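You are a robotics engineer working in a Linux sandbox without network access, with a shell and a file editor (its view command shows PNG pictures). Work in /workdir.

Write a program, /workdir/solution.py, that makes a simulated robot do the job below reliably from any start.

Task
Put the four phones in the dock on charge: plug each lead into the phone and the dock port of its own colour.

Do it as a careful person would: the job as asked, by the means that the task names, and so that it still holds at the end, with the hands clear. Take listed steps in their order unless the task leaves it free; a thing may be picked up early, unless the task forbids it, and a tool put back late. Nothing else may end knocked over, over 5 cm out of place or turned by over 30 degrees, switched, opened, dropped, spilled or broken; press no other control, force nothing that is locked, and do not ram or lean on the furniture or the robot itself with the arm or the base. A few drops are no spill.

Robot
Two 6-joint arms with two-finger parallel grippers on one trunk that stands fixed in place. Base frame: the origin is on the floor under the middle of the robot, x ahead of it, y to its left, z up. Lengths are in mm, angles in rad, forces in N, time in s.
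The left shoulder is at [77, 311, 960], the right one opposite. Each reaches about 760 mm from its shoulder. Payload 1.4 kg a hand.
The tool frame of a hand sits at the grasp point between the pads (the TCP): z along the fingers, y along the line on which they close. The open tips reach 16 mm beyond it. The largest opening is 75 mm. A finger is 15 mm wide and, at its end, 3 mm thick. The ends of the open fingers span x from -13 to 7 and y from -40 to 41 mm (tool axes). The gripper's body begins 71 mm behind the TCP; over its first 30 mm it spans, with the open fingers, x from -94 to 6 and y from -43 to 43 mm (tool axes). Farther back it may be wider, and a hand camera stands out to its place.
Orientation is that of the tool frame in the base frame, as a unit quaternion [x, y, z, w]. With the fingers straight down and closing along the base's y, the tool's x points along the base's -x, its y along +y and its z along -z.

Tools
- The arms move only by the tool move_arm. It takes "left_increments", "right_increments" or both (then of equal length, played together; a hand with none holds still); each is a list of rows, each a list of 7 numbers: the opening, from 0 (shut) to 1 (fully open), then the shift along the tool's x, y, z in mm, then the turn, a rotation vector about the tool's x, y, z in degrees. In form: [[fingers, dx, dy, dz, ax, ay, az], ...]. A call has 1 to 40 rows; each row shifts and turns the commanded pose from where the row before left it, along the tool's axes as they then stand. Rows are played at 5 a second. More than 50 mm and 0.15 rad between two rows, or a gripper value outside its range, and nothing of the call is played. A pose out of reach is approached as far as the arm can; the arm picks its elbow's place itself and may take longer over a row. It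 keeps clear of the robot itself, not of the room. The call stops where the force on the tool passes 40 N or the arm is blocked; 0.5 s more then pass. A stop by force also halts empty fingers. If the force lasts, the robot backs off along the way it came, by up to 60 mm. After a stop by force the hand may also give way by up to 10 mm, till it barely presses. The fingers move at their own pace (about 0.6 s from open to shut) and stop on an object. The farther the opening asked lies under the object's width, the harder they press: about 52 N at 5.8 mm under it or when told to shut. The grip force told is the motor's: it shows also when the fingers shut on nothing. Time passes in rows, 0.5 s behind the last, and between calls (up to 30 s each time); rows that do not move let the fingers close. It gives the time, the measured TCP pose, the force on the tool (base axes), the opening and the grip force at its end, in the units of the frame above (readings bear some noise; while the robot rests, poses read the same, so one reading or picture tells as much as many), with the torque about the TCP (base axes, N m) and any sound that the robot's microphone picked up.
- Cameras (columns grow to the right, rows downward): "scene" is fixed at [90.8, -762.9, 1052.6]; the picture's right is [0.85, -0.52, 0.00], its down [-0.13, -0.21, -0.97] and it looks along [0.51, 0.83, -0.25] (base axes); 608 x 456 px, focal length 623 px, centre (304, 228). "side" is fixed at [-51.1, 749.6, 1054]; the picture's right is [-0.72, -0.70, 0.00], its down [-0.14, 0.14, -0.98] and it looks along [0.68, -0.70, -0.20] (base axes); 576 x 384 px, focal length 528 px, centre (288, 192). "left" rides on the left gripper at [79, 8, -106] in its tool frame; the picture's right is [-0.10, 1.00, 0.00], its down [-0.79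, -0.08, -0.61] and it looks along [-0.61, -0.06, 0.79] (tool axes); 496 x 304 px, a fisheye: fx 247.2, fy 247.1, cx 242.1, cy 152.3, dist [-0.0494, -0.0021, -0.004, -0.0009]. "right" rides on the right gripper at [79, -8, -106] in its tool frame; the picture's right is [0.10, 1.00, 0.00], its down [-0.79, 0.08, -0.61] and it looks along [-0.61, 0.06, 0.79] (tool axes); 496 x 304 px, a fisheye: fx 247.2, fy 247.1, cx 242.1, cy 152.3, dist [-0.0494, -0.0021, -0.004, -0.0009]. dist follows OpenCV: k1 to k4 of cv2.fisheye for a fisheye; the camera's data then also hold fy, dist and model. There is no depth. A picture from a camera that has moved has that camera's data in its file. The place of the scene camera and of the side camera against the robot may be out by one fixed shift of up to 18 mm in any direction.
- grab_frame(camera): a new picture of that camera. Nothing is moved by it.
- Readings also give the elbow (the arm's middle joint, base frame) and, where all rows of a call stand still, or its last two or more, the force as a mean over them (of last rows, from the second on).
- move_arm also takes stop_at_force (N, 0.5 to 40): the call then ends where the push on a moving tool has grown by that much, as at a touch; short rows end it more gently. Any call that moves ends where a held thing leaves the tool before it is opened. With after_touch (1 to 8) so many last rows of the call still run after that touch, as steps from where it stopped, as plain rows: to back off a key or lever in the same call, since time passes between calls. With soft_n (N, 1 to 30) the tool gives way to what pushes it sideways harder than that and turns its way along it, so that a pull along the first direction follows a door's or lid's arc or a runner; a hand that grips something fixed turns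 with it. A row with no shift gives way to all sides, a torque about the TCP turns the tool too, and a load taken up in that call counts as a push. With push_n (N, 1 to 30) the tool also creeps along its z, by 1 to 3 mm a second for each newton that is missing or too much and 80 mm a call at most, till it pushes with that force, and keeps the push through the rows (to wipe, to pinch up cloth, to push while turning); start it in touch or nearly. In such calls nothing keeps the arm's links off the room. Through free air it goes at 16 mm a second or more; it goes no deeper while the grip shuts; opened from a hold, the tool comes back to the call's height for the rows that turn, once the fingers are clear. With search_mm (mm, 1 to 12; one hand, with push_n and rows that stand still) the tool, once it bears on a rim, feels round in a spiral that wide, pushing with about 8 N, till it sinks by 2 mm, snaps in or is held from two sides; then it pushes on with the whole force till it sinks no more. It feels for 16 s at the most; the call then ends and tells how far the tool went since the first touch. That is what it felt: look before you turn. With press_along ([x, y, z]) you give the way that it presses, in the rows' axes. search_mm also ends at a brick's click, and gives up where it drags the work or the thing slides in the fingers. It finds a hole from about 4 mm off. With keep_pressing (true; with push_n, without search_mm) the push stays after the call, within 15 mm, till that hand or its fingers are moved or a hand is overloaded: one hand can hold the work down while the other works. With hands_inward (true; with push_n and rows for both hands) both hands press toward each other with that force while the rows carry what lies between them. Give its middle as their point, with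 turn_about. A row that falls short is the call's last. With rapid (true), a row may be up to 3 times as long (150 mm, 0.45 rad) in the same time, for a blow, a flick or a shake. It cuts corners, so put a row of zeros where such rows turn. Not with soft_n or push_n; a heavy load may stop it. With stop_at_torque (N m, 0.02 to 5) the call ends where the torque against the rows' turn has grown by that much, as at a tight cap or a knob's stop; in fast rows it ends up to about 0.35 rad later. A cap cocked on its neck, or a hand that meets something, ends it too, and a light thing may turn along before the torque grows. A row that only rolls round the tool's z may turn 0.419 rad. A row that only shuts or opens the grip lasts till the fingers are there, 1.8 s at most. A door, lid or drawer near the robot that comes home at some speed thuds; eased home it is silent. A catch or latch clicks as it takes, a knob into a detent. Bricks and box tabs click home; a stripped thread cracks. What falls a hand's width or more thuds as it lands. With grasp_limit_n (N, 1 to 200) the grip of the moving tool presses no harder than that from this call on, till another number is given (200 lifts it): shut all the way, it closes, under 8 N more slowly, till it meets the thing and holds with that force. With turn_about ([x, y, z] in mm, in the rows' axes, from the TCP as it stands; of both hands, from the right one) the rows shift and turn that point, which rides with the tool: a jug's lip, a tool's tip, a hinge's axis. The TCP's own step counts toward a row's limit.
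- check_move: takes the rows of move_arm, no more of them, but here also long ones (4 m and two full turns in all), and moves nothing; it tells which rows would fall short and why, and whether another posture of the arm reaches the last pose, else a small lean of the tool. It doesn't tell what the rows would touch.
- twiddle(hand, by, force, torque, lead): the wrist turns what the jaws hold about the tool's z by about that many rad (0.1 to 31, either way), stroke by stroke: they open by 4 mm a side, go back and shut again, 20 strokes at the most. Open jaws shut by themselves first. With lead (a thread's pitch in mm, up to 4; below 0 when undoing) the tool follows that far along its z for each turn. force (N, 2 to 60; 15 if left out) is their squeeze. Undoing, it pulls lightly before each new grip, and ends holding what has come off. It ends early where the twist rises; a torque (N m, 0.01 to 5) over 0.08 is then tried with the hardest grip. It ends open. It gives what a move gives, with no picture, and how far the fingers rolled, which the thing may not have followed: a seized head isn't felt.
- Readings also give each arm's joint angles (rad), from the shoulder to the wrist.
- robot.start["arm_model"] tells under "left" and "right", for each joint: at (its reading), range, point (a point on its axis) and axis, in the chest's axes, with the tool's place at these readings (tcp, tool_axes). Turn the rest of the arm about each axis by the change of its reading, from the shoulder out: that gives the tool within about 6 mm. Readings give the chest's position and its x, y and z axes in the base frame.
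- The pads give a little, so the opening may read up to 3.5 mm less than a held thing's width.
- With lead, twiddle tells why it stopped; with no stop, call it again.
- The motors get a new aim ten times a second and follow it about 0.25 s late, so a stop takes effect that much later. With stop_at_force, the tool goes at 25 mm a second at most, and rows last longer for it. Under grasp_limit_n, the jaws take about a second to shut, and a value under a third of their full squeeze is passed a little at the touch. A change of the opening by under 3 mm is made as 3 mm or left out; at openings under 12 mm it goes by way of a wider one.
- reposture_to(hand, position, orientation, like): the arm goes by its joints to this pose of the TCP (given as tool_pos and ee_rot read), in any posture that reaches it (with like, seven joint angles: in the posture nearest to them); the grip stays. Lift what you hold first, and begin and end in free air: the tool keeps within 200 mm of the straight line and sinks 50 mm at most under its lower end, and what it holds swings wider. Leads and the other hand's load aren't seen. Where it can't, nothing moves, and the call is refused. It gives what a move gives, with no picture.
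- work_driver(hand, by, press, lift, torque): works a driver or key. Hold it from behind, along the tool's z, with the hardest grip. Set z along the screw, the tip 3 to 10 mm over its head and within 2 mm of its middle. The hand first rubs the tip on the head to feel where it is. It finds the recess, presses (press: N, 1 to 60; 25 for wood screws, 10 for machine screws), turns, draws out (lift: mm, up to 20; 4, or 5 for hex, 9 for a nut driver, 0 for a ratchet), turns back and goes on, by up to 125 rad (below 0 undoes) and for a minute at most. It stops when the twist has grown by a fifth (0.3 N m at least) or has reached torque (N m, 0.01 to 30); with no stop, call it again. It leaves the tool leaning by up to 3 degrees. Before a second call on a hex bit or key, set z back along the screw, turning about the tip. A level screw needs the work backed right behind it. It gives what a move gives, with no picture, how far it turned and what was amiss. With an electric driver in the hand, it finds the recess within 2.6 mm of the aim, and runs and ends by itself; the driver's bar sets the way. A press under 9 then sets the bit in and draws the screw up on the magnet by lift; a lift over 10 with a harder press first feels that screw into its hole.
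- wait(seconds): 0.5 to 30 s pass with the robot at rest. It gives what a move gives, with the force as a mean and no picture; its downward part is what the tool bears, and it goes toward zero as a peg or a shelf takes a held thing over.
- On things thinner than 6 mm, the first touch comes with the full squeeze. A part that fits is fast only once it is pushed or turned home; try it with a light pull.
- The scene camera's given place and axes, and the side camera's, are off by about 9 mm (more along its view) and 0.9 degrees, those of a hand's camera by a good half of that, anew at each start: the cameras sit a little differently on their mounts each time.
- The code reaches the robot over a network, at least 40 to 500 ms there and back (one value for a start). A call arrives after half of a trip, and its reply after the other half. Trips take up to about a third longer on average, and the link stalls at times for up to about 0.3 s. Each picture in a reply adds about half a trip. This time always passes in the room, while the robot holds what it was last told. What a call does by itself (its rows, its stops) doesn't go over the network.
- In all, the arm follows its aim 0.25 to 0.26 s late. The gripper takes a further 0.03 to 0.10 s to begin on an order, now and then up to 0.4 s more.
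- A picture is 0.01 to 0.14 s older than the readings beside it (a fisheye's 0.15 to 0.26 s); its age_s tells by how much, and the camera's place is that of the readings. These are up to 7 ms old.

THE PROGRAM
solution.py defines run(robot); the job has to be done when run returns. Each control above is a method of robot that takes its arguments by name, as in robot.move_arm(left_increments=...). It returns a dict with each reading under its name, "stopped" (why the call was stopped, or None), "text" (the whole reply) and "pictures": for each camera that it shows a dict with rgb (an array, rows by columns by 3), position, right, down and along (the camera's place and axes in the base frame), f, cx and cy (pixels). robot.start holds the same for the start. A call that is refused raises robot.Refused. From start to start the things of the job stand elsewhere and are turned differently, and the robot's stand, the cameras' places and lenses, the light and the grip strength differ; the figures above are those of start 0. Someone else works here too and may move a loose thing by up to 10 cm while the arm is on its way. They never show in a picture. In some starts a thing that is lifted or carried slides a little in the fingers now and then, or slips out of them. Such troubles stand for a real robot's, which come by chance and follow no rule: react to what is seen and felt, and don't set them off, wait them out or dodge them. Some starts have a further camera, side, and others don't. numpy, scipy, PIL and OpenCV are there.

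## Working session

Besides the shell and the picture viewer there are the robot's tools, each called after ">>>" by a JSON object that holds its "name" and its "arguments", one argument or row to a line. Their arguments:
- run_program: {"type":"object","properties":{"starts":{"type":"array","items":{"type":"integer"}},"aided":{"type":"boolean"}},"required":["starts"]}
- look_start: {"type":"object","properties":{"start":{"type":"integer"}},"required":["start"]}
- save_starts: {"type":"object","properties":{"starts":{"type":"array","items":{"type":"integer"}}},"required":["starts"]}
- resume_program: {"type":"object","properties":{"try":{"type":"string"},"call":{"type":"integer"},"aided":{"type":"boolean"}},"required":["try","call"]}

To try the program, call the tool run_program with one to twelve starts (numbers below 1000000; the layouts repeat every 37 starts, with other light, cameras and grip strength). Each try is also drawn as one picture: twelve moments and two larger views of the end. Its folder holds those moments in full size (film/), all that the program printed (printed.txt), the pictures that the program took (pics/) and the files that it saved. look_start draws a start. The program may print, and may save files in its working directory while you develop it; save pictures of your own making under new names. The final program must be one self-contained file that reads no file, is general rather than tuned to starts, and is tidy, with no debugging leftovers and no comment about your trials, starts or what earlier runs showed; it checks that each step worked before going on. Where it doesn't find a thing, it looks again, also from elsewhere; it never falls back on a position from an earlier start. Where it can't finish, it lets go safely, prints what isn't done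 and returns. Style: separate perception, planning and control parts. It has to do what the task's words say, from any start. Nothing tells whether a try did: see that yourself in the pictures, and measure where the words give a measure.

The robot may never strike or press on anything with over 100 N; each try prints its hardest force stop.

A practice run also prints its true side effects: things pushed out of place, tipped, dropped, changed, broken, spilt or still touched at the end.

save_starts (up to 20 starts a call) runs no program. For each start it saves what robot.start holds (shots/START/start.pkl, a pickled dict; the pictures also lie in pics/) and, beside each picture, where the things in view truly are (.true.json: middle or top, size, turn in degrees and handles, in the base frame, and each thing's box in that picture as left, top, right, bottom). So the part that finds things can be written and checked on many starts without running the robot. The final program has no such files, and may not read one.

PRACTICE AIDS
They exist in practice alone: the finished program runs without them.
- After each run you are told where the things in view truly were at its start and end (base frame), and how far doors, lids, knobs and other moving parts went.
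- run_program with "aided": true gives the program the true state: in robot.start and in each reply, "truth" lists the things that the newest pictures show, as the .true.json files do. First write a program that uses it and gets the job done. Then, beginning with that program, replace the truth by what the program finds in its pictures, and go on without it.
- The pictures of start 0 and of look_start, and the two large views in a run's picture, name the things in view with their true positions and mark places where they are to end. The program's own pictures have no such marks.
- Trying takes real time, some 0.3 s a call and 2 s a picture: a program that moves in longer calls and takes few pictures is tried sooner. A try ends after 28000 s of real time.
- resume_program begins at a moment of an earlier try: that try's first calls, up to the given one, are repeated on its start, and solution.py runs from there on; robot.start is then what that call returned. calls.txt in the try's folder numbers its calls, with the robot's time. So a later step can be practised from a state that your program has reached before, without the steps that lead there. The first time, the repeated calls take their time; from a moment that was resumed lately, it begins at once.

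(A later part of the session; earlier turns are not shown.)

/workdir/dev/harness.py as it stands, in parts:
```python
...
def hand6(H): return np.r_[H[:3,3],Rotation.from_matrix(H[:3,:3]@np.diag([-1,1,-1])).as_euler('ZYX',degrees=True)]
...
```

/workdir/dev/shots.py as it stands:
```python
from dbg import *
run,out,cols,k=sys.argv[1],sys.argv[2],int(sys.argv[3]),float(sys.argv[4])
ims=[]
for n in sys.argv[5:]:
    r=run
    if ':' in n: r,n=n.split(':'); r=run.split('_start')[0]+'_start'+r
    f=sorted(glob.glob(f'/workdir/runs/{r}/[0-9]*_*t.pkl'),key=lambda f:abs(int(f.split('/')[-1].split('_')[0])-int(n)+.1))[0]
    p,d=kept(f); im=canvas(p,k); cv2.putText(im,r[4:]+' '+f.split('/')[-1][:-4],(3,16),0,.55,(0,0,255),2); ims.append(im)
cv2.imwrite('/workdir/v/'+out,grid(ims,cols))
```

```bash
cd /workdir; cat > dev/log.sh <<'EOF'
#!/bin/bash
# log.sh RUN [from to]: the short log
grep -v "look \|touch\|  tip \| grip " /workdir/runs/$1/out.txt | sed 's/array//g; s/  */ /g; s/np.float64//g' | awk -v a=${2:-0} -v b=${3:-99999} '{n=$1+0; if(n>0)c=n; if(c>=a&&c<=b)print}' | cut -c1-${W:-170}
EOF
cat > dev/full.sh <<'EOF'
#!/bin/bash
sed 's/array//g; s/  */ /g; s/np.float64//g' /workdir/runs/$1/out.txt | awk -v a=${2:-0} -v b=${3:-99999} '{n=$1+0; if($1=="look"||$1=="check"||$1=="!!")n=$2+0; if(n>0)c=n; if(c>=a&&c<=b)print}' | cut -c1-${W:-190}
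EOF
chmod +x dev/*.sh; dev/log.sh 020_start10 | grep -v "plugs\|carry\|hold"; echo; dev/full.sh 020_start1 300 420 | grep -v " tip "
```

```text
20 located left [419.4 -1.4 721.2 2.5 -0.1 -0. 0.2 1.9 0.1 -2.3] [-1.7 1.6 17.7]
40 located right [414.2 2.5 718.4 2.4 0. 0.5 0.5 1.7 -2.1 3.7] [ 1.7 -0.2 2.5]
== connect 1 t 28
frozen job042 at call 42
58 picked wide w 14.8 [-1.5 -0. -0.9 0. -0.3 0. ] (0.91, 0.91)
 68 in hand [-0.2 -0.4 0. ] (([-36., 123., 22.]), 0, 91)
 75 lined up [-1.8 -0.3 -0.2 0.1 0.1 0.2] (159, 0.94) [-1.5 0.4 0.6] (([-24., 81., 22.]), 1, 90)
 77 tip [ 0.8 1.2 -0.2 -0.2 -0.3 -0.2] F [-3.6 -2.7 -4. ] (([-21., 83., 22.]), 0, 90)
 79 tip [ 2.6 0.5 -0.1 0.1 0.1 -0.5] F [-10.8 -0.6 -5.9] (([-20., 82., 22.]), 1, 90)
 81 tip [ 4.6 0.3 -0.2 0. 0.1 -0.7] F [-9.8 -2.1 -5. ] (([-18., 82., 22.]), 0, 90)
 83 tip [ 5. 0.3 -0. 0.1 0.2 -0.6] F [-15.6 -1.9 -7.6] (([-17., 82., 22.]), 0, 90)
 84 heard: snap
 85 pushed True [0.6 0.7 3. ] (([-13., 83., 23.]), 0, 88)
95 seated wide purple 0.3 [0.59, 0.32, 0.26] {'wide': (([-13., 83., 23.]), 0, 88), 'slim': (([-58., 157., 4.]), 67, 90)}
108 picked slim w 11.8 [ 0.9 0. -1.1 -0.1 0.4 0. ] (0.94, 0.94)
 120 in hand [-0.2 -0.4 0. ] (([-33., 47., 35.]), 0, 90)
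 127 lined up [-1.3 0.2 -0. 0.1 -0. -0.1] (236, 0.93) [-1.8 2.4 2.1] (([-21., 41., 51.]), 0, 90)
 129 tip [ 0.8 0.5 0.3 0.1 -0.3 0. ] F [-3.9 -0.9 -1. ] (([-19., 42., 51.]), 0, 90)
 131 tip [ 1.6 0.7 0.4 0.2 -0.1 -0.1] F [-11. -0.3 -1.3] (([-18., 42., 51.]), 1, 90)
 133 tip [ 2.9 0.4 0.5 0.4 -0. -0.2] F [-14.2 -2.7 -2.1] (([-17., 42., 51.]), 1, 90)
 134 heard: snap
 135 pushed True [-0.8 0.6 2.6] (([-13., 42., 51.]), 0, 89)
145 seated slim purple 0.1 [0.88, 0.44, 0.34] {'wide': (([-13., 82., 22.]), 1, 89), 'slim': (([-13., 42., 51.]), 0, 90)}
== connect 0 t 141
frozen job145 at call 145
164 picked wide w 14.8 [-1. -0. -1.1 0.2 0.2 -0. ] (0.86, 0.86)
 174 in hand [-0. -0.1 0. ] (([-33., 207., 22.]), 0, 91)
 189 lined up [-1.8 -0.3 -0.1 -0.1 -0.2 0.1] (80, 0.9) [-1.7 0.3 -0.6] (([-24., 164., 22.]), 1, 91)
 191 tip [ 2.1 -0.1 0.1 0.1 -0.2 0. ] F [-3.2 -0.9 1.9] (([-20., 164., 22.]), 1, 90)
 193 tip [ 4.1 -0.6 -0.2 0.3 -0.3 -0.1] F [-10.1 0.1 -2.5] (([-19., 164., 22.]), 1, 90)
 195 tip [ 5.2 -0.6 0.2 0.4 0.2 -0.3] F [-11.8 0.2 -7.3] (([-17., 164., 23.]), 1, 89)
 197 tip [ 5.4 -0.4 0.4 0.5 0.3 -0.1] F [-14.6 -2.6 -9.2] (([-17., 164., 23.]), 1, 88)
 199 tip [ 8.1 -0.4 1.5 1. -0.4 0. ] F [-13.6 -2.6 -10. ] (([-16., 164., 23.]), 2, 86)
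 200 heard: snap
 201 pushed True [0.4 2.7 2.6] (([-15., 163., 26.]), 3, 77)
211 seated wide yellow 1.6 [0.83, 0.83, 0.23] {'wide': (([-15., 163., 23.]), 3, 87), 'slim': (([-62., 228., 4.]), 73, 90)}
224 picked slim w 11.8 [-0.7 0. -1.1 -0.3 0.3 0. ] (0.88, 0.88)
 235 in hand [-0.1 -0.2 0. ] (([-39., 123., 35.]), 1, 91)
 242 lined up [-1.9 -0.3 0. 0.1 0.1 -0.2] (167, 0.87) [ 1.5 -1.2 -0.9] (([-22., 122., 51.]), 1, 91)
 244 tip [ 0.7 0.7 1.6 0.2 -0.2 0.5] F [-1.6 -1.5 -2.2] (([-20., 123., 52.]), 1, 91)
 246 tip [1.1 0.8 0. 0.4 0. 0.4] F [-8.7 -0.7 0.3] (([-19., 123., 51.]), 1, 91)
 248 tip [ 2.8 0.3 1. 0.4 -0.1 0.5] F [-13.3 0.4 -1.4] (([-18., 123., 52.]), 1, 91)
 249 heard: snap
 250 pushed True [-1. 0. -0.8] (([-15., 123., 51.]), 1, 90)
260 seated slim yellow 0.4 [0.75, 0.31, 0.28] {'wide': (([-15., 162., 23.]), 7, 88), 'slim': (([-15., 123., 51.]), 0, 90)}
== connect 2 t 265
frozen job260 at call 260
276 picked slim w 11.8 [-1.4 -0. -1. 0.1 -0.1 0. ] (0.94, 0.94)
 287 in hand [-0.1 -0.3 0. ] (([-37., -46., 29.]), 0, 89)
 294 lined up [-1.9 -0.5 0. 0. 0.2 0. ] (176, 0.9) [3. 2.5 0.2] (([-22., -42., 51.]), 0, 90)
 296 tip [ 0.9 -0.1 -0.1 -0.3 -0.8 -0.1] F [-2.8 1.1 -0.2] (([-19., -41., 51.]), -1, 91)
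 298 tip [ 2.6 -0.3 -0.1 -0.2 -0.5 -0.1] F [-12.1 -1.1 0.3] (([-18., -42., 51.]), 0, 90)
 300 tip [ 3.3 -0.5 0.3 -0.2 -0.1 -0.5] F [-15.1 -2. -1.4] (([-17., -42., 51.]), 0, 90)
 301 heard: snap
 302 pushed True [0.6 0.5 2.8] (([-13., -42., 51.]), 0, 90)
312 seated slim green 0.1 [0.72, 0.28, 0.31] {'wide': (([ -64., -116., 4.]), -76, 90), 'slim': (([-14., -42., 51.]), 0, 90)}
325 picked wide w 14.8 [ 1.3 -0. -1. 0.1 -0. 0. ] (0.94, 0.97)
 335 in hand [0.1 0.1 0. ] (([ -39., -125., 21.]), 0, 90)
 340 lined up [-1.6 -0.2 0.1 -0. -0.6 0.1] (97, 0.97) [-2.1 -0.4 0.9] (([-24., -83., 22.]), 0, 89)
 342 tip [ 0.9 0.1 0.3 0.1 -0.6 0.5] F [-3.4 -0.8 0.1] (([-21., -83., 22.]), 0, 89)
 344 tip [ 3.2 0.5 0.3 -0.1 -0.5 0.3] F [-10.2 1.9 -0.8] (([-19., -82., 23.]), 0, 89)
 346 tip [4.3 0.3 0.4 0. 0.3 0.4] F [-15.6 -1. -1.4] (([-18., -83., 23.]), 0, 88)
 347 heard: snap
 348 pushed True [-0.9 -0.8 0.5] (([-14., -83., 23.]), 0, 88)
358 seated wide green 0.3 [0.46, 0.23, 0.26] {'wide': (([-14., -83., 23.]), 0, 88), 'slim': (([-13., -42., 51.]), 0, 90)}
== connect 3 t 364
frozen job358 at call 358
374 picked wide w 14.8 [ 1.3 0. -1. -0.4 -0.1 -0. ] (0.97, 0.97)
 384 in hand [-0.4 -0.9 0. ] (([ -35., -207., 21.]), 1, 90)
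 402 lined up [-2. -0.1 0.2 -0.4 0.1 0.1] (60, 1.0) [ 0.5 -0.3 0.5] (([ -27., -165., 23.]), 0, 90)
 404 tip [ 2.5 1. 0.7 0. -1.4 -0.3] F [-3.8 -0.5 0.6] (([ -22., -164., 23.]), 0, 91)
 406 tip [ 4.3 0.7 -0. 0.1 -0.7 -0.3] F [-8.5 0.7 -1.6] (([ -20., -164., 23.]), 0, 88)
 408 tip [ 5.9 0.6 0.1 0.1 -0.5 -0.3] F [-13.5 0.4 -4.2] (([ -18., -164., 23.]), 0, 88)
 410 tip [ 6.8 0.6 -0. 0.2 -0.3 0. ] F [-14.8 2.1 -5.1] (([ -18., -164., 23.]), 0, 88)
 411 heard: snap
 412 pushed True [-1.4 -1.7 5.2] (([ -14., -165., 24.]), 0, 83)
422 seated wide orange 0.2 [0.86, 0.43, 0.37] {'wide': (([ -14., -165., 23.]), 0, 86), 'slim': (([ 19., -310., 4.]), -27, 90)}
438 picked slim w 11.8 [ 1.6 -0. -0.9 0.2 -0.2 0. ] (0.88, 0.88)
 448 in hand [-0.1 -0.2 0. ] (([ -35., -126., 34.]), 1, 90)
 457 lined up [-2.3 -0. 0.3 0. 0.1 0.1] (111, 0.91) [-1. -0.4 0.2] (([ -22., -124., 51.]), 0, 90)
 459 tip [ 0.8 -0.6 0.2 -0.3 -0.3 0. ] F [-4.6 0.3 -0.5] (([ -19., -124., 51.]), 0, 90)
 461 tip [ 1.4 -0.5 0.8 -0.2 -0. -0.1] F [-9.3 -0.6 -1.7] (([ -19., -124., 52.]), 0, 90)
 463 tip [ 2.5 -0.2 1.9 -0.4 -0. -0. ] F [-14. -1. -2.6] (([ -17., -124., 53.]), 0, 90)
 464 heard: snap
 465 pushed True [-1.5 -0.8 4.4] (([ -13., -124., 51.]), 0, 90)
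475 seated slim orange 0.4 [0.72, 0.47, 0.41] {'wide': (([ -14., -164., 22.]), -2, 88), 'slim': (([ -13., -124., 51.]), 0, 90)}
480 seated slim yellow 0.5 [0.66, 0.31, 0.28] {'wide': (([-15., 162., 22.]), 7, 90), 'slim': (([-15., 123., 51.]), 0, 91)}
483 seated wide yellow 1.3 [0.54, 0.51, 0.11] {'wide': (([-15., 162., 22.]), 7, 90), 'slim': (([-15., 123., 51.]), 0, 91)}
486 seated slim purple 0.7 [0.94, 0.94, 0.38] {'wide': (([-14., 81., 22.]), 2, 90), 'slim': (([-14., 42., 51.]), 0, 91)}
489 seated wide purple 0.4 [0.65, 0.15, 0.18] {'wide': (([-14., 81., 22.]), 2, 90), 'slim': (([-14., 42., 51.]), 0, 91)}
494 seated slim green 0.2 [0.56, 0.28, 0.22] {'wide': (([-14., -82., 22.]), -1, 90), 'slim': (([-13., -42., 51.]), 0, 91)}
497 seated wide green 0.7 [0.5, 0.21, 0.21] {'wide': (([-14., -82., 22.]), -1, 90), 'slim': (([-13., -42., 51.]), 0, 91)}
500 seated slim orange 0.2 [0.81, 0.5, 0.44] {'wide': (([ -14., -164., 22.]), -2, 88), 'slim': (([ -13., -124., 51.]), 0, 90)}
503 seated wide orange 0.4 [0.6, 0.23, 0.17] {'wide': (([ -14., -164., 22.]), -2, 88), 'slim': (([ -13., -124., 51.]), 0, 90)}
FINISHED 8 calls 505 clock 678.7
time 492.5407090187073

 317 lined up [-1.7 0.3 0.1 0. -0.5 0.1] (95, 0.96) [-1.5 -0.1 3.7] (([-23., -83., 22.]), 1, 90)
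 324 heard: snap
 325 pushed True [-0.6 0.5 4.5] (([-14., -82., 22.]), 1, 89)
335 seated wide green -0.3 [0.5, 0.5, 0.32] {'wide': (([-14., -82., 22.]), 0, 89), 'slim': (([ 7., -207., 4.]), -68, 90)}
 338 plugs green []
 341 plugs green []
 344 plugs green []
 347 plugs green []
 350 plugs green []
 353 plugs green []
 356 plugs green [('slim', ([ 12., -218., 4., -60.]), 0.73)]
 356 grip slim None
== connect 3 t 372
frozen job356 at call 356
 359 plugs orange [('wide', ([ 46., -369., 4., -37.]), 0.92), ('slim', ([ 19., -403., 4., -41.]), 0.92)]
 360 grip wide (30, (30.0))
 look 362 right [ 27. -355. 28. -37. -30. -0.] [0. 0. 0. 0. 0. 0.] None
 362 plugs orange [('wide', ([ 47., -371., 3., -39.]), 0.88), ('slim', ([ 21., -406., 2., -43.]), 0.68)]
 363 grip wide (30, (30.0))
 369 touch [ 28.1 -356.3 1.5 -38.7 -30.2 0.1] aim [ 28.3 -355.6] [-3. 0.9 4.5]
 look 370 right [ 28. -356. 1. -39. -30. 0.] [0. 0. 0. 0. 0. 0.] None
371 picked wide w 14.8 [-1.4 0. -1.1 -0.1 0.2 0. ] (0.71, 0.71)
 372 carry [([ 43., -371., 22.]), ([ 43., -371., 22.]), ([ -23., -250., 22.]), ([ -23., -205., 22.]), ([ -23., -205., 22.])]
381 hold [ 63.4 4.3 45.3 -26.5 -20.4 0.6] [-3. 1.4 26.6]
 382 in hand [0. 0.1 0. ] (([ -35., -206., 23.]), 1, 91)
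 397 lined up [-2.5 -0.6 0.6 0.2 0.1 -0.1] (61, 0.87) [-2.8 -1. 0. ] (([ -23., -165., 22.]), 1, 91)
 406 heard: snap
 407 pushed True [-5.5 -1.5 4.9] (([ -14., -165., 23.]), 1, 86)
417 seated wide orange 0.2 [0.92, 0.92, 0.38] {'wide': (([ -14., -164., 23.]), 0, 87), 'slim': (([ -35., -333., 4.]), -50, 90)}
 420 plugs orange []
```

View /workdir/runs/020_start10/film.png

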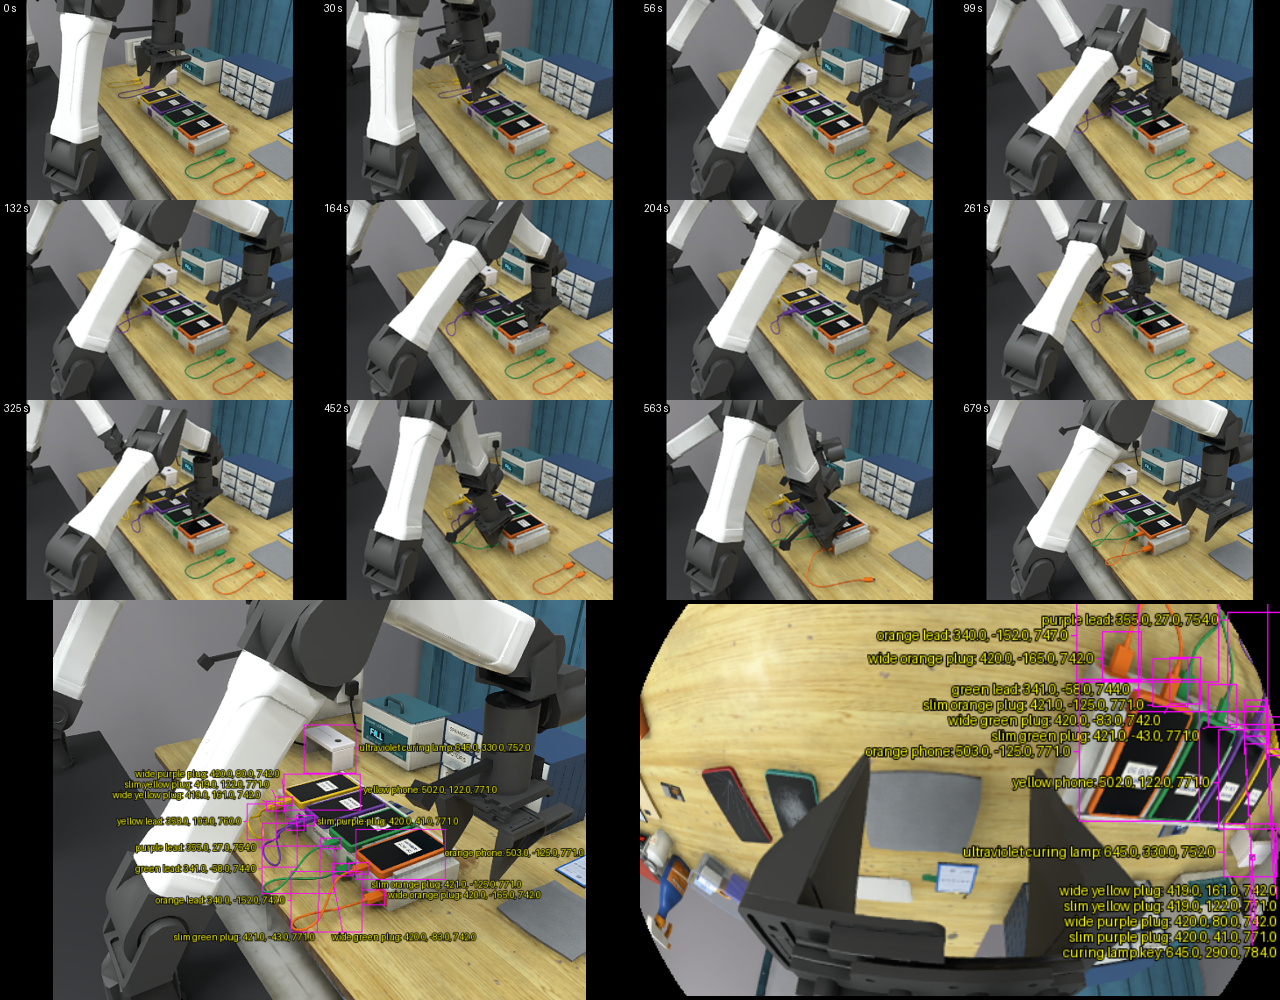

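```bash
cd /workdir; dev/full.sh 020_start3 235 330 | grep -v " tip "; echo ======; dev/log.sh 020_start5 0 330 | grep -v " tip \|in hand\|hold\|lined\|heard"
```

```text
242 seated slim yellow 0.7 [0.94, 0.36, 0.3] {'wide': (([-15., 163., 22.]), 2, 90), 'slim': (([-15., 123., 51.]), 0, 91)}
== connect 2 t 259
frozen job242 at call 242
 247 plugs green [('wide', ([ 150., -216., 4., 10.]), 0.97), ('slim', ([ 157., -258., 4., 9.]), 0.99)]
 247 grip wide None
 248 grip slim (30, (27.0))
 look 250 right [ 138. -260. 29. 9. -30. 0.] [0. 0. 0. 0. 0. 0.] None
 250 plugs green [('wide', ([ 147., -217., 2., 8.]), 0.87), ('slim', ([ 153., -258., 2., 9.]), 0.84)]
 250 grip wide None
 251 grip slim (30, (27.0))
 256 touch [ 131.8 -262. -1.4 9.2 -30.3 -0. ] aim [ 131.5 -261.7] [-3.6 -1.8 6.3]
 look 257 right [ 132. -262. -1. 9. -30. -0.] [0. 0. 0. 0. 0. 0.] None
258 picked slim w 11.8 [ 0.5 -0. -1.1 0. 0.3 -0. ] (0.74, 0.74)
 259 carry [([ 152., -259., 22.]), ([ 152., -259., 22.]), ([ -21., -250., 22.]), ([-21., -41., 22.]), ([-21., -41., 35.])]
267 hold [ 68. 163.3 51.5 0.1 -9.7 -0.1] [-1.6 0.3 27. ]
 268 in hand [0. 0.1 0. ] (([-34., -45., 31.]), 1, 90)
 274 lined up [-1.5 0.5 0.1 -0.3 0.2 -0.1] (174, 0.91) [-1. 0.5 1.1] (([-22., -41., 51.]), 0, 90)
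 279 heard: snap
 280 pushed True [-2.5 -3.3 2.1] (([-13., -42., 51.]), 0, 90)
290 seated slim green -1.4 [0.65, 0.61, 0.29] {'wide': (([ -48., -103., 4.]), -72, 90), 'slim': (([-13., -42., 51.]), 0, 90)}
 293 plugs green [('wide', ([ -44., -114., 4., -74.]), 0.84)]
 293 grip wide None
== connect 3 t 308
frozen job293 at call 293
 296 plugs orange [('slim', ([ 23., -345., 4., 31.]), 1.0)]
 297 grip slim (30, (27.0))
 299 plugs orange [('wide', ([ 0., -307., 3., 31.]), 0.88), ('slim', ([ 23., -343., 3., 32.]), 0.89)]
 300 grip wide (30, (30.0))
 302 plugs orange [('wide', ([ 0., -308., 4., 31.]), 0.95), ('slim', ([ 24., -345., 2., 28.]), 0.62)]
 303 grip wide (30, (30.0))
 308 touch [ -21.5 -321.4 1.1 31. -30. 0.2] aim [ -20.9 -320.3] [-1.9 -1.6 10.2]
310 picked wide w 14.9 [ 1.3 0. -1. -0.1 -0. -0. ] (0.83, 0.83)
 311 carry [([ -1., -310., 22.]), ([ -1., -310., 22.]), ([ -23., -250., 22.]), ([ -23., -205., 22.]), ([ -23., -205., 22.])]
318 hold [66.1 1.8 50.1 -0.1 -9.2 0.4] [-0.7 0.3 28.1]
 319 in hand [0.1 0.3 0. ] (([ -34., -207., 21.]), 1, 91)
 326 lined up [-1.1 0.3 0.4 -0.1 -0.1 -0.1] (73, 0.89) [-1.1 -1.8 1. ] (([ -24., -165., 23.]), 0, 91)
======
20 located left [448.1 51.2 712.2 -1.9 0.2 0. 0.3 -8.1 -0.4 3.4] [-2.5 -4.5 6.8]
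40 located right [416.3 57.4 715.5 -1.7 0.1 0.4 0.4 -0.6 -0.7 -0.1] [-5.9 -3.4 11.2]
== connect 1 t 31
frozen job042 at call 42
 45 plugs purple [('wide', ([156., 257., 4., -1.]), 0.99), ('slim', ([157., 214., 4., -3.]), 0.72)]
 48 plugs purple [('wide', ([159., 256., 4., 0.]), 0.58), ('slim', ([156., 214., 3., -1.]), 0.87)]
57 picked wide w 14.7 [-0.5 0. -1.1 -0. 0.3 0. ] (0.8, 0.8)
 58 carry [([157., 258., 22.]), ([157., 258., 22.]), ([-23., 250., 22.]), ([-23., 123., 22.]), ([-23., 123., 22.])]
 85 pushed True [-2.4 0.7 3.6] (([-13., 83., 23.]), 0, 87)
95 seated wide purple 0.2 [0.54, 0.27, 0.35] {'wide': (([-13., 83., 23.]), -1, 87), 'slim': (([ 4., 205., 4.]), 76, 90)}
 check 96 left hand would fall short: row 1 (row 1: joint 4 at its end (1 is at the shoulder); short by 22.0 mm and 0.0 rad; no clear posture reaches the last pose from h
 check 97 left hand would fall short: row 1 (row 1: joint 4 at its end (1 is at the shoulder); short by 13.0 mm and 0.0 rad; no clear posture reaches the last pose from h
 100 plugs purple []
 check 101 left hand would fall short: row 1 (row 1: joint 4 at its end (1 is at the shoulder); short by 23.0 mm and 0.017 rad; no clear posture reaches the last pose fro
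 check 102 left hand would fall short: row 1 (row 1: joint 4 at its end (1 is at the shoulder); short by 11.0 mm and 0.017 rad; no clear posture reaches the last pose fro
 105 plugs purple []
 check 106 left hand would fall short: row 1 (row 1: joint 4 at its end (1 is at the shoulder); short by 48.0 mm and 0.017 rad; no clear posture reaches the last pose fro
 check 107 left hand would fall short: row 1 (row 1: joint 4 at its end (1 is at the shoulder); short by 41.0 mm and 0.017 rad; no clear posture reaches the last pose fro
107 TROUBLE in approach_plug the left arm has no way to go
-- recover
 check 115 left hand would fall short: row 1 (row 1: joint 4 at its end (1 is at the shoulder); short by 10.0 mm and 0.035 rad; no clear posture reaches the last pose fro
 118 plugs purple []
 check 119 left hand would fall short: row 1 (row 1: joint 4 at its end (1 is at the shoulder); short by 55.0 mm and 0.035 rad; no clear posture reaches the last pose fro
 check 120 left hand would fall short: row 1 (row 1: joint 4 at its end (1 is at the shoulder); short by 51.0 mm and 0.035 rad; no clear posture reaches the last pose fro
 check 121 left hand would fall short: row 1 (row 1: joint 4 at its end (1 is at the shoulder); short by 24.0 mm and 0.017 rad; no clear posture reaches the last pose fro
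 124 plugs purple []
 check 125 left hand would fall short: row 1 (row 1: joint 4 at its end (1 is at the shoulder); short by 46.0 mm and 0.017 rad; no clear posture reaches the last pose fro
 check 126 left hand would fall short: row 1 (row 1: joint 4 at its end (1 is at the shoulder); short by 44.0 mm and 0.017 rad; no clear posture reaches the last pose fro
 check 127 left hand would fall short: row 1 (row 1: joint 4 at its end (1 is at the shoulder); short by 38.0 mm and 0.017 rad; no clear posture reaches the last pose fro
127 TROUBLE in approach_plug the left arm has no way to go
-- recover
 check 135 left hand would fall short: row 1 (row 1: joint 4 at its end (1 is at the shoulder); short by 9.0 mm and 0.035 rad; no clear posture reaches the last pose from
 138 plugs purple []
 check 139 left hand would fall short: row 1 (row 1: joint 4 at its end (1 is at the shoulder); short by 42.0 mm and 0.035 rad; no clear posture reaches the last pose fro
 check 140 left hand would fall short: row 1 (row 1: joint 4 at its end (1 is at the shoulder); short by 24.0 mm and 0.017 rad; no clear posture reaches the last pose fro
 143 plugs purple []
 check 144 left hand would fall short: row 1 (row 1: joint 4 at its end (1 is at the shoulder); short by 47.0 mm and 0.017 rad; no clear posture reaches the last pose fro
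 check 145 left hand would fall short: row 1 (row 1: joint 4 at its end (1 is at the shoulder); short by 47.0 mm and 0.017 rad; no clear posture reaches the last pose fro
 check 146 left hand would fall short: row 1 (row 1: joint 4 at its end (1 is at the shoulder); short by 40.0 mm and 0.017 rad; no clear posture reaches the last pose fro
146 TROUBLE in approach_plug the left arm has no way to go
-- recover
 check 154 left hand would fall short: row 1 (row 1: joint 4 at its end (1 is at the shoulder); short by 10.0 mm and 0.035 rad; no clear posture reaches the last pose fro
 157 plugs purple []
 check 158 left hand would fall short: row 1 (row 1: joint 4 at its end (1 is at the shoulder); short by 45.0 mm and 0.035 rad; no clear posture reaches the last pose fro
 check 159 left hand would fall short: row 1 (row 1: joint 4 at its end (1 is at the shoulder); short by 34.0 mm and 0.017 rad; no clear posture reaches the last pose fro
 !! 161 None ['left hand out of reach, approached as far as the arm can: row 2 (row 2: joint 4 at its end (1 is at the shoulder); short by 12.0 mm and 0.0 rad)']
161 TROUBLE in approach_plug the left arm was held up
-- recover
== connect 0 t 136
frozen job168 at call 168
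 171 plugs yellow []
 174 plugs yellow []
 177 plugs yellow []
 check 178 left hand would fall short: row 1 (row 1: joint 4 at its end (1 is at the shoulder); short by 21.0 mm and 0.07 rad; no clear posture reaches the last pose from
 check 179 left hand would fall short: row 1 (row 1: joint 4 at its end (1 is at the shoulder); short by 9.0 mm and 0.035 rad; no clear posture reaches the last pose from
 182 plugs yellow [('wide', ([-24., 377., 4., 33.]), 0.74), ('slim', ([ -3., 340., 4., 33.]), 0.89)]
 185 plugs yellow [('wide', ([-24., 378., 2., 30.]), 0.89), ('slim', ([ -3., 341., 2., 28.]), 0.71)]
195 picked wide w 14.7 [-0.4 -0. -1.1 0.3 0.2 -0. ] (0.91, 0.97)
 196 carry [([-28., 378., 22.]), ([-23., 205., 22.]), ([-23., 205., 22.])]
 !! 223 stopped in row 17 (left hand): the arm was blocked; the commanded pose is now the measured one []
 224 pushed True [-3.6 0.1 9.1] (([-14., 164., 24.]), 1, 85)
233 seated wide yellow 0.4 [0.89, 0.43, 0.4] {'wide': (([-14., 164., 23.]), 1, 86), 'slim': (([-73., 248., 4.]), 77, 90)}
 236 plugs yellow [('slim', ([-71., 262., 3., 78.]), 0.97)]
 239 plugs yellow [('slim', ([-72., 264., 2., 77.]), 0.91)]
250 picked slim w 11.7 [-0.5 0. -1.1 -0.4 0.3 0. ] (1.0, 1.0)
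 251 carry [([-74., 262., 42.]), ([-21., 123., 42.]), ([-21., 123., 35.])]
 281 pushed False [-0.8 0.6 0.3] (([-21., 123., 52.]), 0, 93)
 !! 301 stopped in row 13 (left hand): the arm was blocked; the commanded pose is now the measured one []
 302 pushed True [-4.1 0.6 12.5] (([-19., 124., 54.]), -1, 81)
312 seated slim yellow None [0.38, 0.31, 0.0] {'wide': (([-14., 163., 22.]), 3, 89), 'slim': (([-34., 163., 11.]), 15, 66)}
315 seated slim yellow None [0.31, 0.31, 0.0] {'wide': (([-14., 163., 22.]), 3, 89), 'slim': (([-34., 163., 11.]), 15, 66)}
318 seated slim yellow None [0.41, 0.31, 0.0] {'wide': (([-14., 163., 22.]), 3, 89), 'slim': (([-34., 163., 11.]), 15, 66)}
 321 plugs yellow []
 324 plugs yellow []
 327 plugs yellow []
 330 plugs yellow []
```

View /workdir/runs/020_start5/film.png

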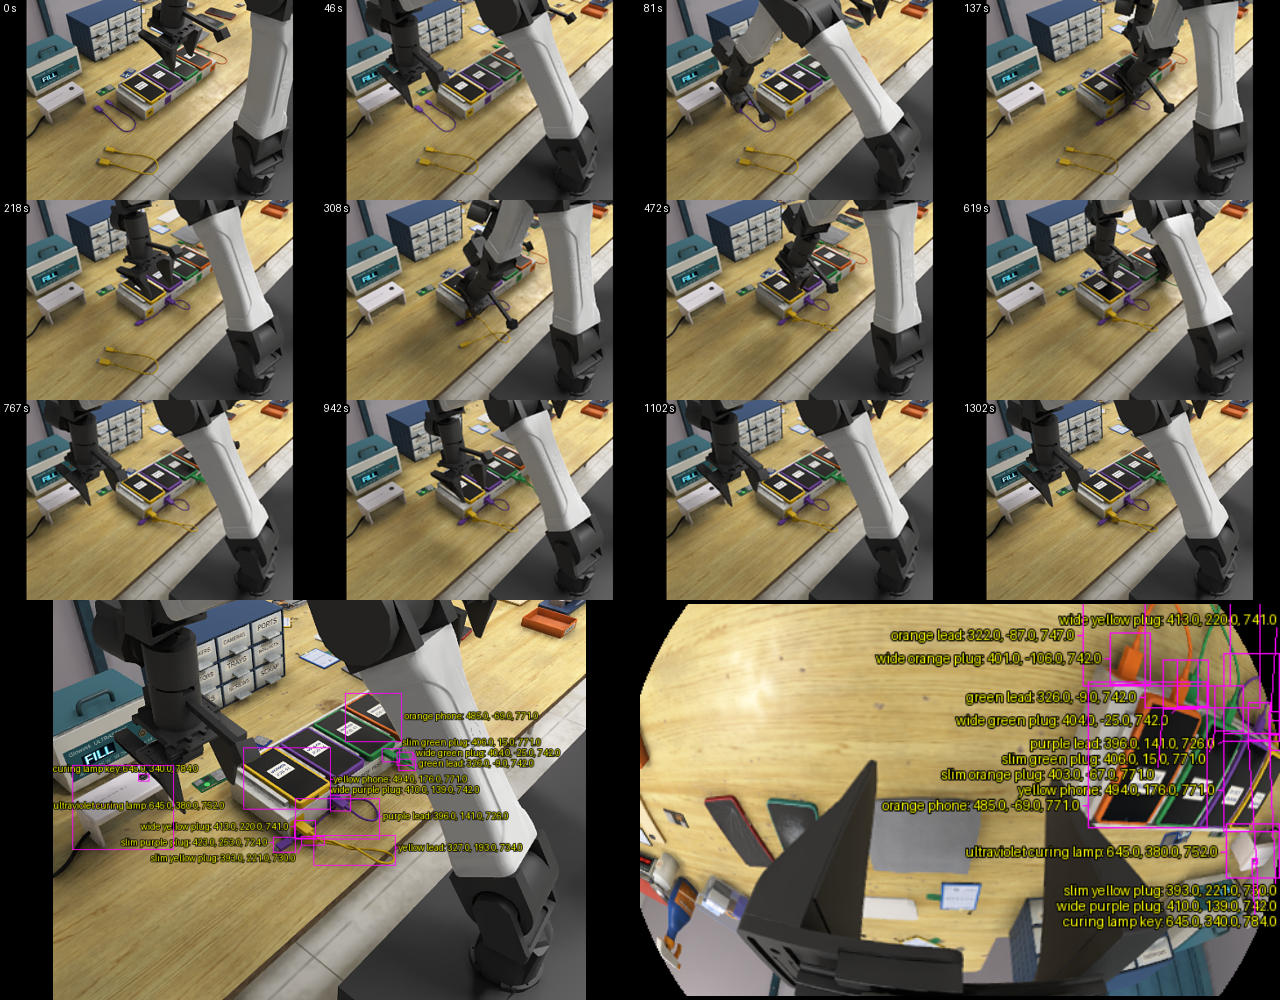

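```bash
cd /workdir; dev/full.sh 020_start5 196 225; dev/full.sh 020_start5 250 303; python - <<'EOF'
import pickle,glob,numpy as np
d=pickle.load(open(glob.glob('/workdir/shots/*/start.pkl')[0],'rb'))
print(np.round(d['arm_model']['left']['range'],2).tolist())
EOF
grep -n "^22[0-4]\|^30[0-2]\|^ *22[0-4]\b\|^ *30[0-2]\b" runs/020_start5/calls.txt | cut -c1-250
```

```text
 196 carry [([-28., 378., 22.]), ([-23., 205., 22.]), ([-23., 205., 22.])]
204 hold [ 65.5 -4.6 45.7 41.4 -20.5 0.5] [-1.7 -0.3 26.8]
 205 in hand [0. 0.1 0. ] (([-34., 207., 25.]), 0, 90)
 212 lined up [-2. 0.1 -0.5 0.1 0. 0. ] (104, 0.93) [ 2.9 -0.9 -2.5] (([-23., 165., 22.]), 0, 89)
 214 tip [ 1.4 -0.5 -0. -0.2 -0.3 0.1] F [-4.6 -0.2 -2.9] (([-20., 164., 22.]), 0, 90)
 216 tip [ 3.8 -1. -0.5 -0.3 0.4 0.4] F [-7.1 -0.5 -3.6] (([-19., 164., 22.]), 0, 89)
 218 tip [ 6.2 -1.4 -0.6 -0.4 0.5 0.3] F [-13.2 0.6 -6.2] (([-17., 164., 23.]), 0, 89)
 220 tip [ 6.9 -1.5 -0.3 -0.3 0.5 0.2] F [-16.5 1.7 -5.3] (([-17., 164., 23.]), 0, 88)
 222 tip [ 9.4 -1.4 1.1 -0.2 0. 0. ] F [-13.8 -2.1 -6.9] (([-14., 165., 23.]), 0, 86)
 !! 223 stopped in row 17 (left hand): the arm was blocked; the commanded pose is now the measured one []
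 223 heard: snap
 224 pushed True [-3.6 0.1 9.1] (([-14., 164., 24.]), 1, 85)
250 picked slim w 11.7 [-0.5 0. -1.1 -0.4 0.3 0. ] (1.0, 1.0)
 251 carry [([-74., 262., 42.]), ([-21., 123., 42.]), ([-21., 123., 35.])]
260 hold [ 65.8 -84. 47. -0.1 -9.1 -1.5] [-1.9 -2.5 26.6]
 261 in hand [-0.1 -0.3 0. ] (([-31., 128., 40.]), 0, 94)
 272 lined up [-1. 0.1 0.5 0.1 -0.1 -0.2] (186, 0.89) [-2. 0.5 1.2] (([-22., 123., 51.]), 0, 93)
 274 tip [ 1.5 -0.2 1.8 0.1 -0.6 0.3] F [-4.7 0.1 0.6] (([-20., 123., 53.]), 0, 93)
 276 tip [ 1.6 -0.2 1.8 0. -0.1 0.2] F [-13. 1.4 -0.3] (([-19., 123., 53.]), 0, 92)
 278 tip [ 1.2 -0.2 2. 0.1 -0.4 0.4] F [-18.2 1.6 -1.3] (([-19., 123., 53.]), 0, 92)
 280 tip [ 1.6 -0.1 1.9 -0. 0.6 0. ] F [-19.3 0.2 -1. ] (([-19., 123., 53.]), 0, 92)
 281 pushed False [-0.8 0.6 0.3] (([-21., 123., 52.]), 0, 93)
 283 in hand [ 0.5 3.6 -11.8] (([-21., 127., 42.]), 1, 96)
 290 lined up [-1.5 0.2 -0.1 -0. 0.2 0.2] (199, 0.87) [-2.6 0.9 1. ] (([-23., 124., 52.]), 0, 81)
 292 tip [ 3.3 -1.1 2.2 -0.2 -0.7 -0.2] F [-5.6 0.8 1.3] (([-19., 122., 54.]), -1, 82)
 294 tip [ 4.3 -0.6 2.2 0.1 -0.1 -0.1] F [-10.4 1. 0.1] (([-18., 123., 54.]), 0, 81)
 296 tip [ 5.6 -0.2 1.9 -0.1 0. -0.3] F [-17.2 1.5 0.1] (([-16., 123., 54.]), 0, 81)
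 298 tip [ 5.9 -0.1 2.6 -0. 0.5 -0.2] F [-20.7 1.3 -1.6] (([-16., 123., 55.]), 0, 80)
 300 tip [ 6.1 0.1 2.5 -0. 0.5 -0.6] F [-17.6 -1.5 -2.3] (([-16., 123., 55.]), -1, 81)
 !! 301 stopped in row 13 (left hand): the arm was blocked; the commanded pose is now the measured one []
 302 pushed True [-4.1 0.6 12.5] (([-19., 124., 54.]), -1, 81)
[[-2.58, 3.02], [-1.54, 2.06], [0.0, 0.0], [0.03, 3.05], [-1.54, 1.54], [0.03, 3.11], [-2.06, 2.06]]
220:220 308.0 s grab_frame
221:221 312.3 s move_arm
222:222 312.6 s grab_frame
223:223 317.0 s move_arm
224:224 318.7 s move_arm
300:300 453.4 s grab_frame
301:301 457.0 s move_arm
302:302 458.7 s move_arm
```

```bash
cd /workdir/dev; cat dbg.py | head -60; python shots.py 020_start5 a.png 2 1.6 261 280 283 290; python - <<'EOF'
from dbg import *
from harness import hand6
for n in (261,272,280,283,290):
    d=pickle.load(open(f'/workdir/runs/020_start5/{n}_left.pkl','rb'))
    print(n,hand6(d['hand']),d['read'][:3,3],np.degrees(d['angles']),d['sighted'])
EOF
```

```text
import sys,pickle,json,glob,time
sys.path.insert(0,'/workdir/dev')
from core import *
np.set_printoptions(precision=2,suppress=True,linewidth=220)
def read_hand(r,h): return frame(Rotation.from_quat(r[h+'_ee_rot']).as_matrix(),r[h+'_tool_pos'])@frame(origin=TIP_CORNER)
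def views(run):
    L=pickle.load(open(run+'/log.pkl','rb')); out=[]; TT={}
    for k,r in L:
        for t in r.get('truth',[]): TT.setdefault(t['name'],t)
        if k!='pic': last=r; continue
        for c,p in r['pictures'].items():
            if c in('left','right'): out.append((c,p,last))
    return L[0][1],TT,out
def true_dock(TT):
    t=TT['charging dock']; return level(*t['centre'][:2],720,t['yaw']+90)@level(-72,0,0)
def true_plug(t,shape): return level(*t['centre'][:2],720+shape.height/2,t['yaw']+90)@level((45 if shape is WIDE else 40)/2-shape.tip,0,0)
def canvas(pic,k,gamma=.7): return cv2.resize((255*(pic.rgb/255)**gamma).astype(np.uint8),None,fx=k,fy=k,interpolation=cv2.INTER_CUBIC)[...,::-1].copy()
def dots(im,uv,k,col=(255,255,255),r=12):
    for u in uv:
        if np.abs(u).max()<2000: cv2.circle(im,tuple(np.int32(((u+.5)*k-.5)*16)),r,col,-1,cv2.LINE_AA,4)
def grid(ims,cols):
    H=max(i.shape[0] for i in ims);W=max(i.shape[1] for i in ims)
    ims=[cv2.copyMakeBorder(i,0,H-i.shape[0],0,W-i.shape[1],0) for i in ims]
    while len(ims)%cols: ims.append(ims[0]*0)
    return np.vstack([np.hstack(ims[i:i+cols]) for i in range(0,len(ims),cols)])
def load_pic(path):
    d=json.load(open(path[:-4]+'.json')); d['rgb']=cv2.imread(path)[...,::-1].copy(); return Picture(d)
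def kept(path):
    d=pickle.load(open(path,'rb')); p=Picture(d['data']); p.hide_fingers(invert(d['mount']),d['width']); return p,d
def zoom(pic,centre,half,k,marks=(),gamma=.5):
    x0,y0=int(centre[0]-half[0]),int(centre[1]-half[1])
    im=cv2.warpAffine((255*(pic.rgb/255)**gamma).astype(np.uint8),np.array([[k,0,-k*x0+(k-1)/2],[0,k,-k*y0+(k-1)/2]],float),(2*half[0]*k,2*half[1]*k),flags=cv2.INTER_CUBIC)[...,::-1].copy()
    for uv,col in marks: dots(im,np.asarray(uv)-(x0,y0),k,col,20)
    return im
def plug_marks(pic,pose,shape,paint,masked=False):
    o=plug_outline(shape,paint,invert(pose)[:3,3]); f,a,g,s=find_edges(pic,pose,o,3,masked,True)
    return [(pic.project(carry(pose,o.points)),(255,255,255)),(f[g],(0,255,0))]
261 [-34.1 127.5  36.8   0.4 -31.7   0.3] [391.8 195.3 740.1] [ 21.3  27.6 128.2   2.2 100.8  12.8] True
272 [-26.3 123.1  48.7  -0.1 -30.5   0.2] [399.6 191.2 752.8] [ 21.2  27.2 124.    7.9 100.1  12.4] True
280 [-23.7 122.9  50.4  -0.3 -29.7   0.5] [407.9 190.8 756.5] [ 20.8  27.8 121.8   9.4 100.1  12.5] True
283 [-25.7 126.8  39.3   0.8 -33.7   0.5] [400.9 194.4 741.5] [ 21.5  27.8 128.    0.4 101.8  12.8] True
290 [-28.4 123.2  50.2  -0.3 -18.4   0.6] [395.3 190.9 761.8] [ 19.4  33.1 109.6  28.1  96.1  12. ] True
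```

View /workdir/v/a.png

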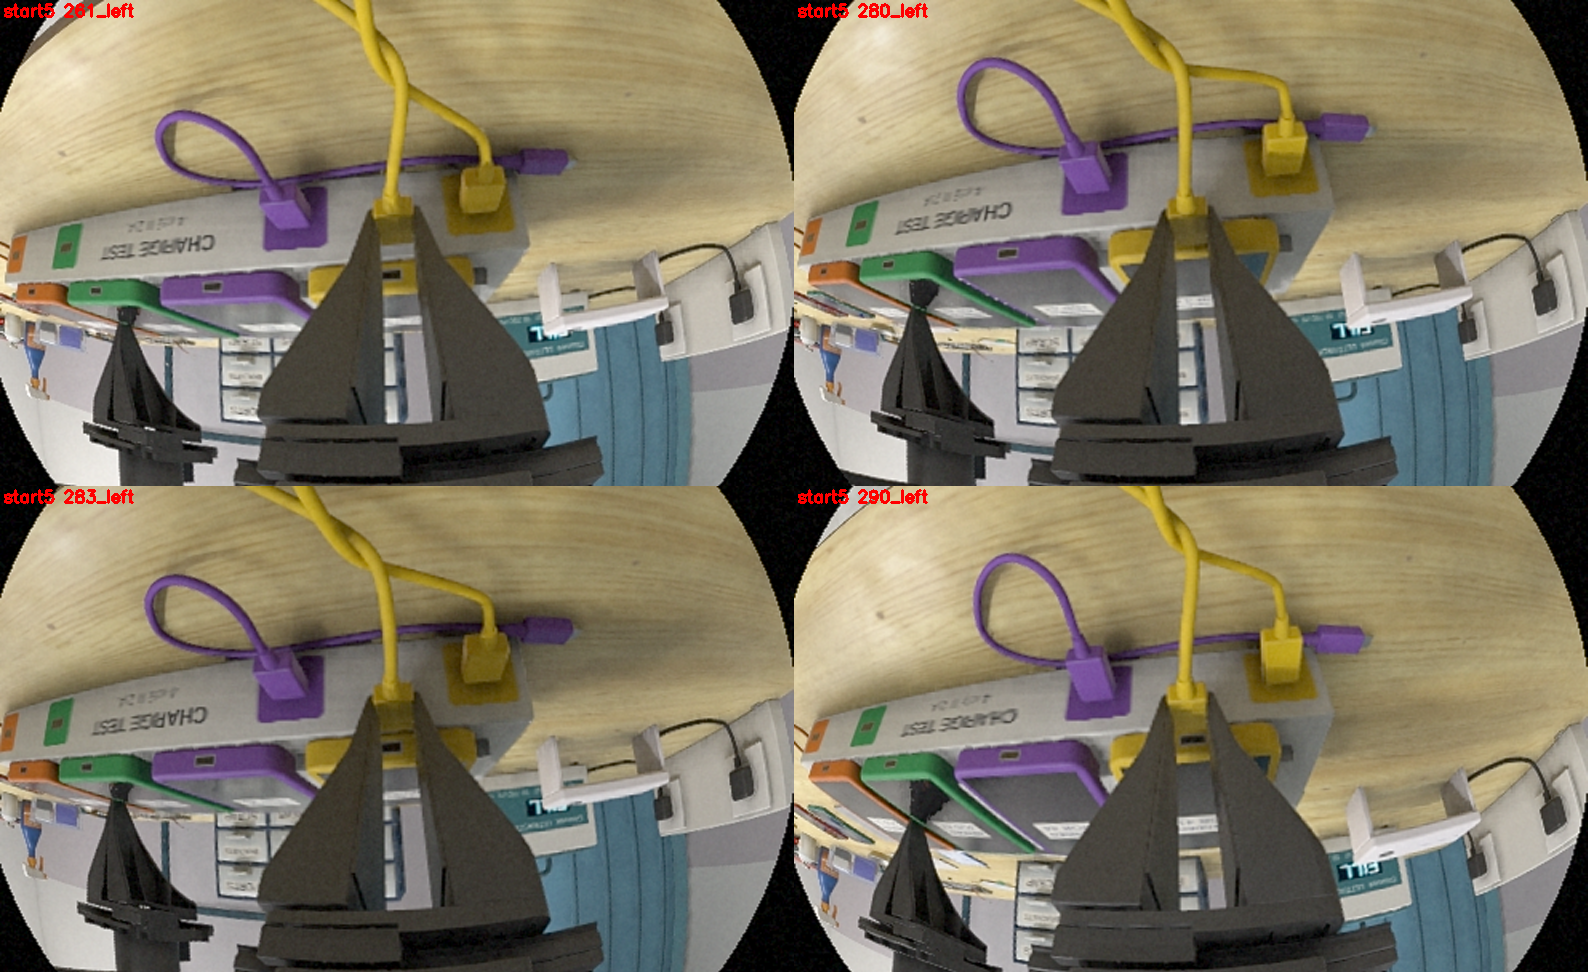

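```bash
cd /workdir; grep -h "!!" runs/0*/out.txt | sed 's/  */ /g' | cut -c1-140 | sort -k3 | awk '{$2="";print}' | sort | uniq -c | sort -rn | head -30; for r in runs/01[5-8]*/ runs/020*/; do awk -v r=$r '/lined up/{n=0} / tip /{n++} /pushed/{if(n>=5)print r,$1,n,$3}' $r/out.txt; done
cat > solution.py <<'EOF'
def run(robot):
    print(robot.start['text'])
EOF
```

```text
      4 !!  stopped in row 1 (right hand): the force on the tool passed its limit at 40 N (the readings are from after the stop); the commanded
      3 !!  stopped in row 1 (left hand): the force on the tool passed its limit at 40 N (the readings are from after the stop); the commanded p
      2 !!  None ['left hand out of reach, approached as far as the arm can: row 1 (row 1: the arm would meet the other arm; short by 3.0 mm and
      1 !!  stopped in row 9 (left hand): the force on the tool passed its limit at 40 N (the readings are from after the stop); the commanded p
      1 !!  stopped in row 3 (right hand): the force on the tool passed its limit at 50 N (the readings are from after the stop); the commanded
      1 !!  stopped in row 3 (right hand): the force on the tool passed its limit at 41 N (the readings are from after the stop); the commanded
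      1 !!  stopped in row 2 (left hand): the force on the tool passed its limit at 46 N (the readings are from after the stop); the commanded p
      1 !!  stopped in row 2 (left hand): the force on the tool passed its limit at 44 N (the readings are from after the stop); the commanded p
      1 !!  stopped in row 17 (left hand): the arm was blocked; the commanded pose is now the measured one []
      1 !!  stopped in row 14 (left hand): the force on the tool passed its limit at 40 N (the readings are from after the stop); the commanded
      1 !!  stopped in row 13 (left hand): the arm was blocked; the commanded pose is now the measured one []
      1 !!  stopped in row 12 (left hand): the arm was blocked; the commanded pose is now the measured one []
      1 !!  None ['left hand out of reach, approached as far as the arm can: row 5 (row 5: joint 4 at its end (1 is at the shoulder); short by 6
      1 !!  None ['left hand out of reach, approached as far as the arm can: row 5 (row 5: joint 4 at its end (1 is at the shoulder); short by 5
      1 !!  None ['left hand out of reach, approached as far as the arm can: row 5 (row 5: joint 4 at its end (1 is at the shoulder); short by 4
      1 !!  None ['left hand out of reach, approached as far as the arm can: row 3 (row 3: the arm would meet the other arm; short by 4.0 mm and
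      1 !!  None ['left hand out of reach, approached as far as the arm can: row 2 (row 2: joint 4 at its end (1 is at the shoulder); short by 1
      1 !!  None ['left hand out of reach, approached as far as the arm can: row 1 (row 1: the arm would meet the other arm; short by 4.0 mm and
      1 !!  None ['left hand out of reach, approached as far as the arm can: row 1 (row 1: joint 4 at its end (1 is at the shoulder); short by 9
runs/017_start10/ 99 6 7.512382233988792
runs/017_start10/ 157 5 6.798545017566301
runs/018_start1/ 83 5 True
runs/020_start10/ 201 5 True
runs/020_start5/ 224 5 True
runs/020_start5/ 302 5 Trueawk: fatal: cannot open file `runs/016_start4//out.txt' for reading: No such file or directory
```

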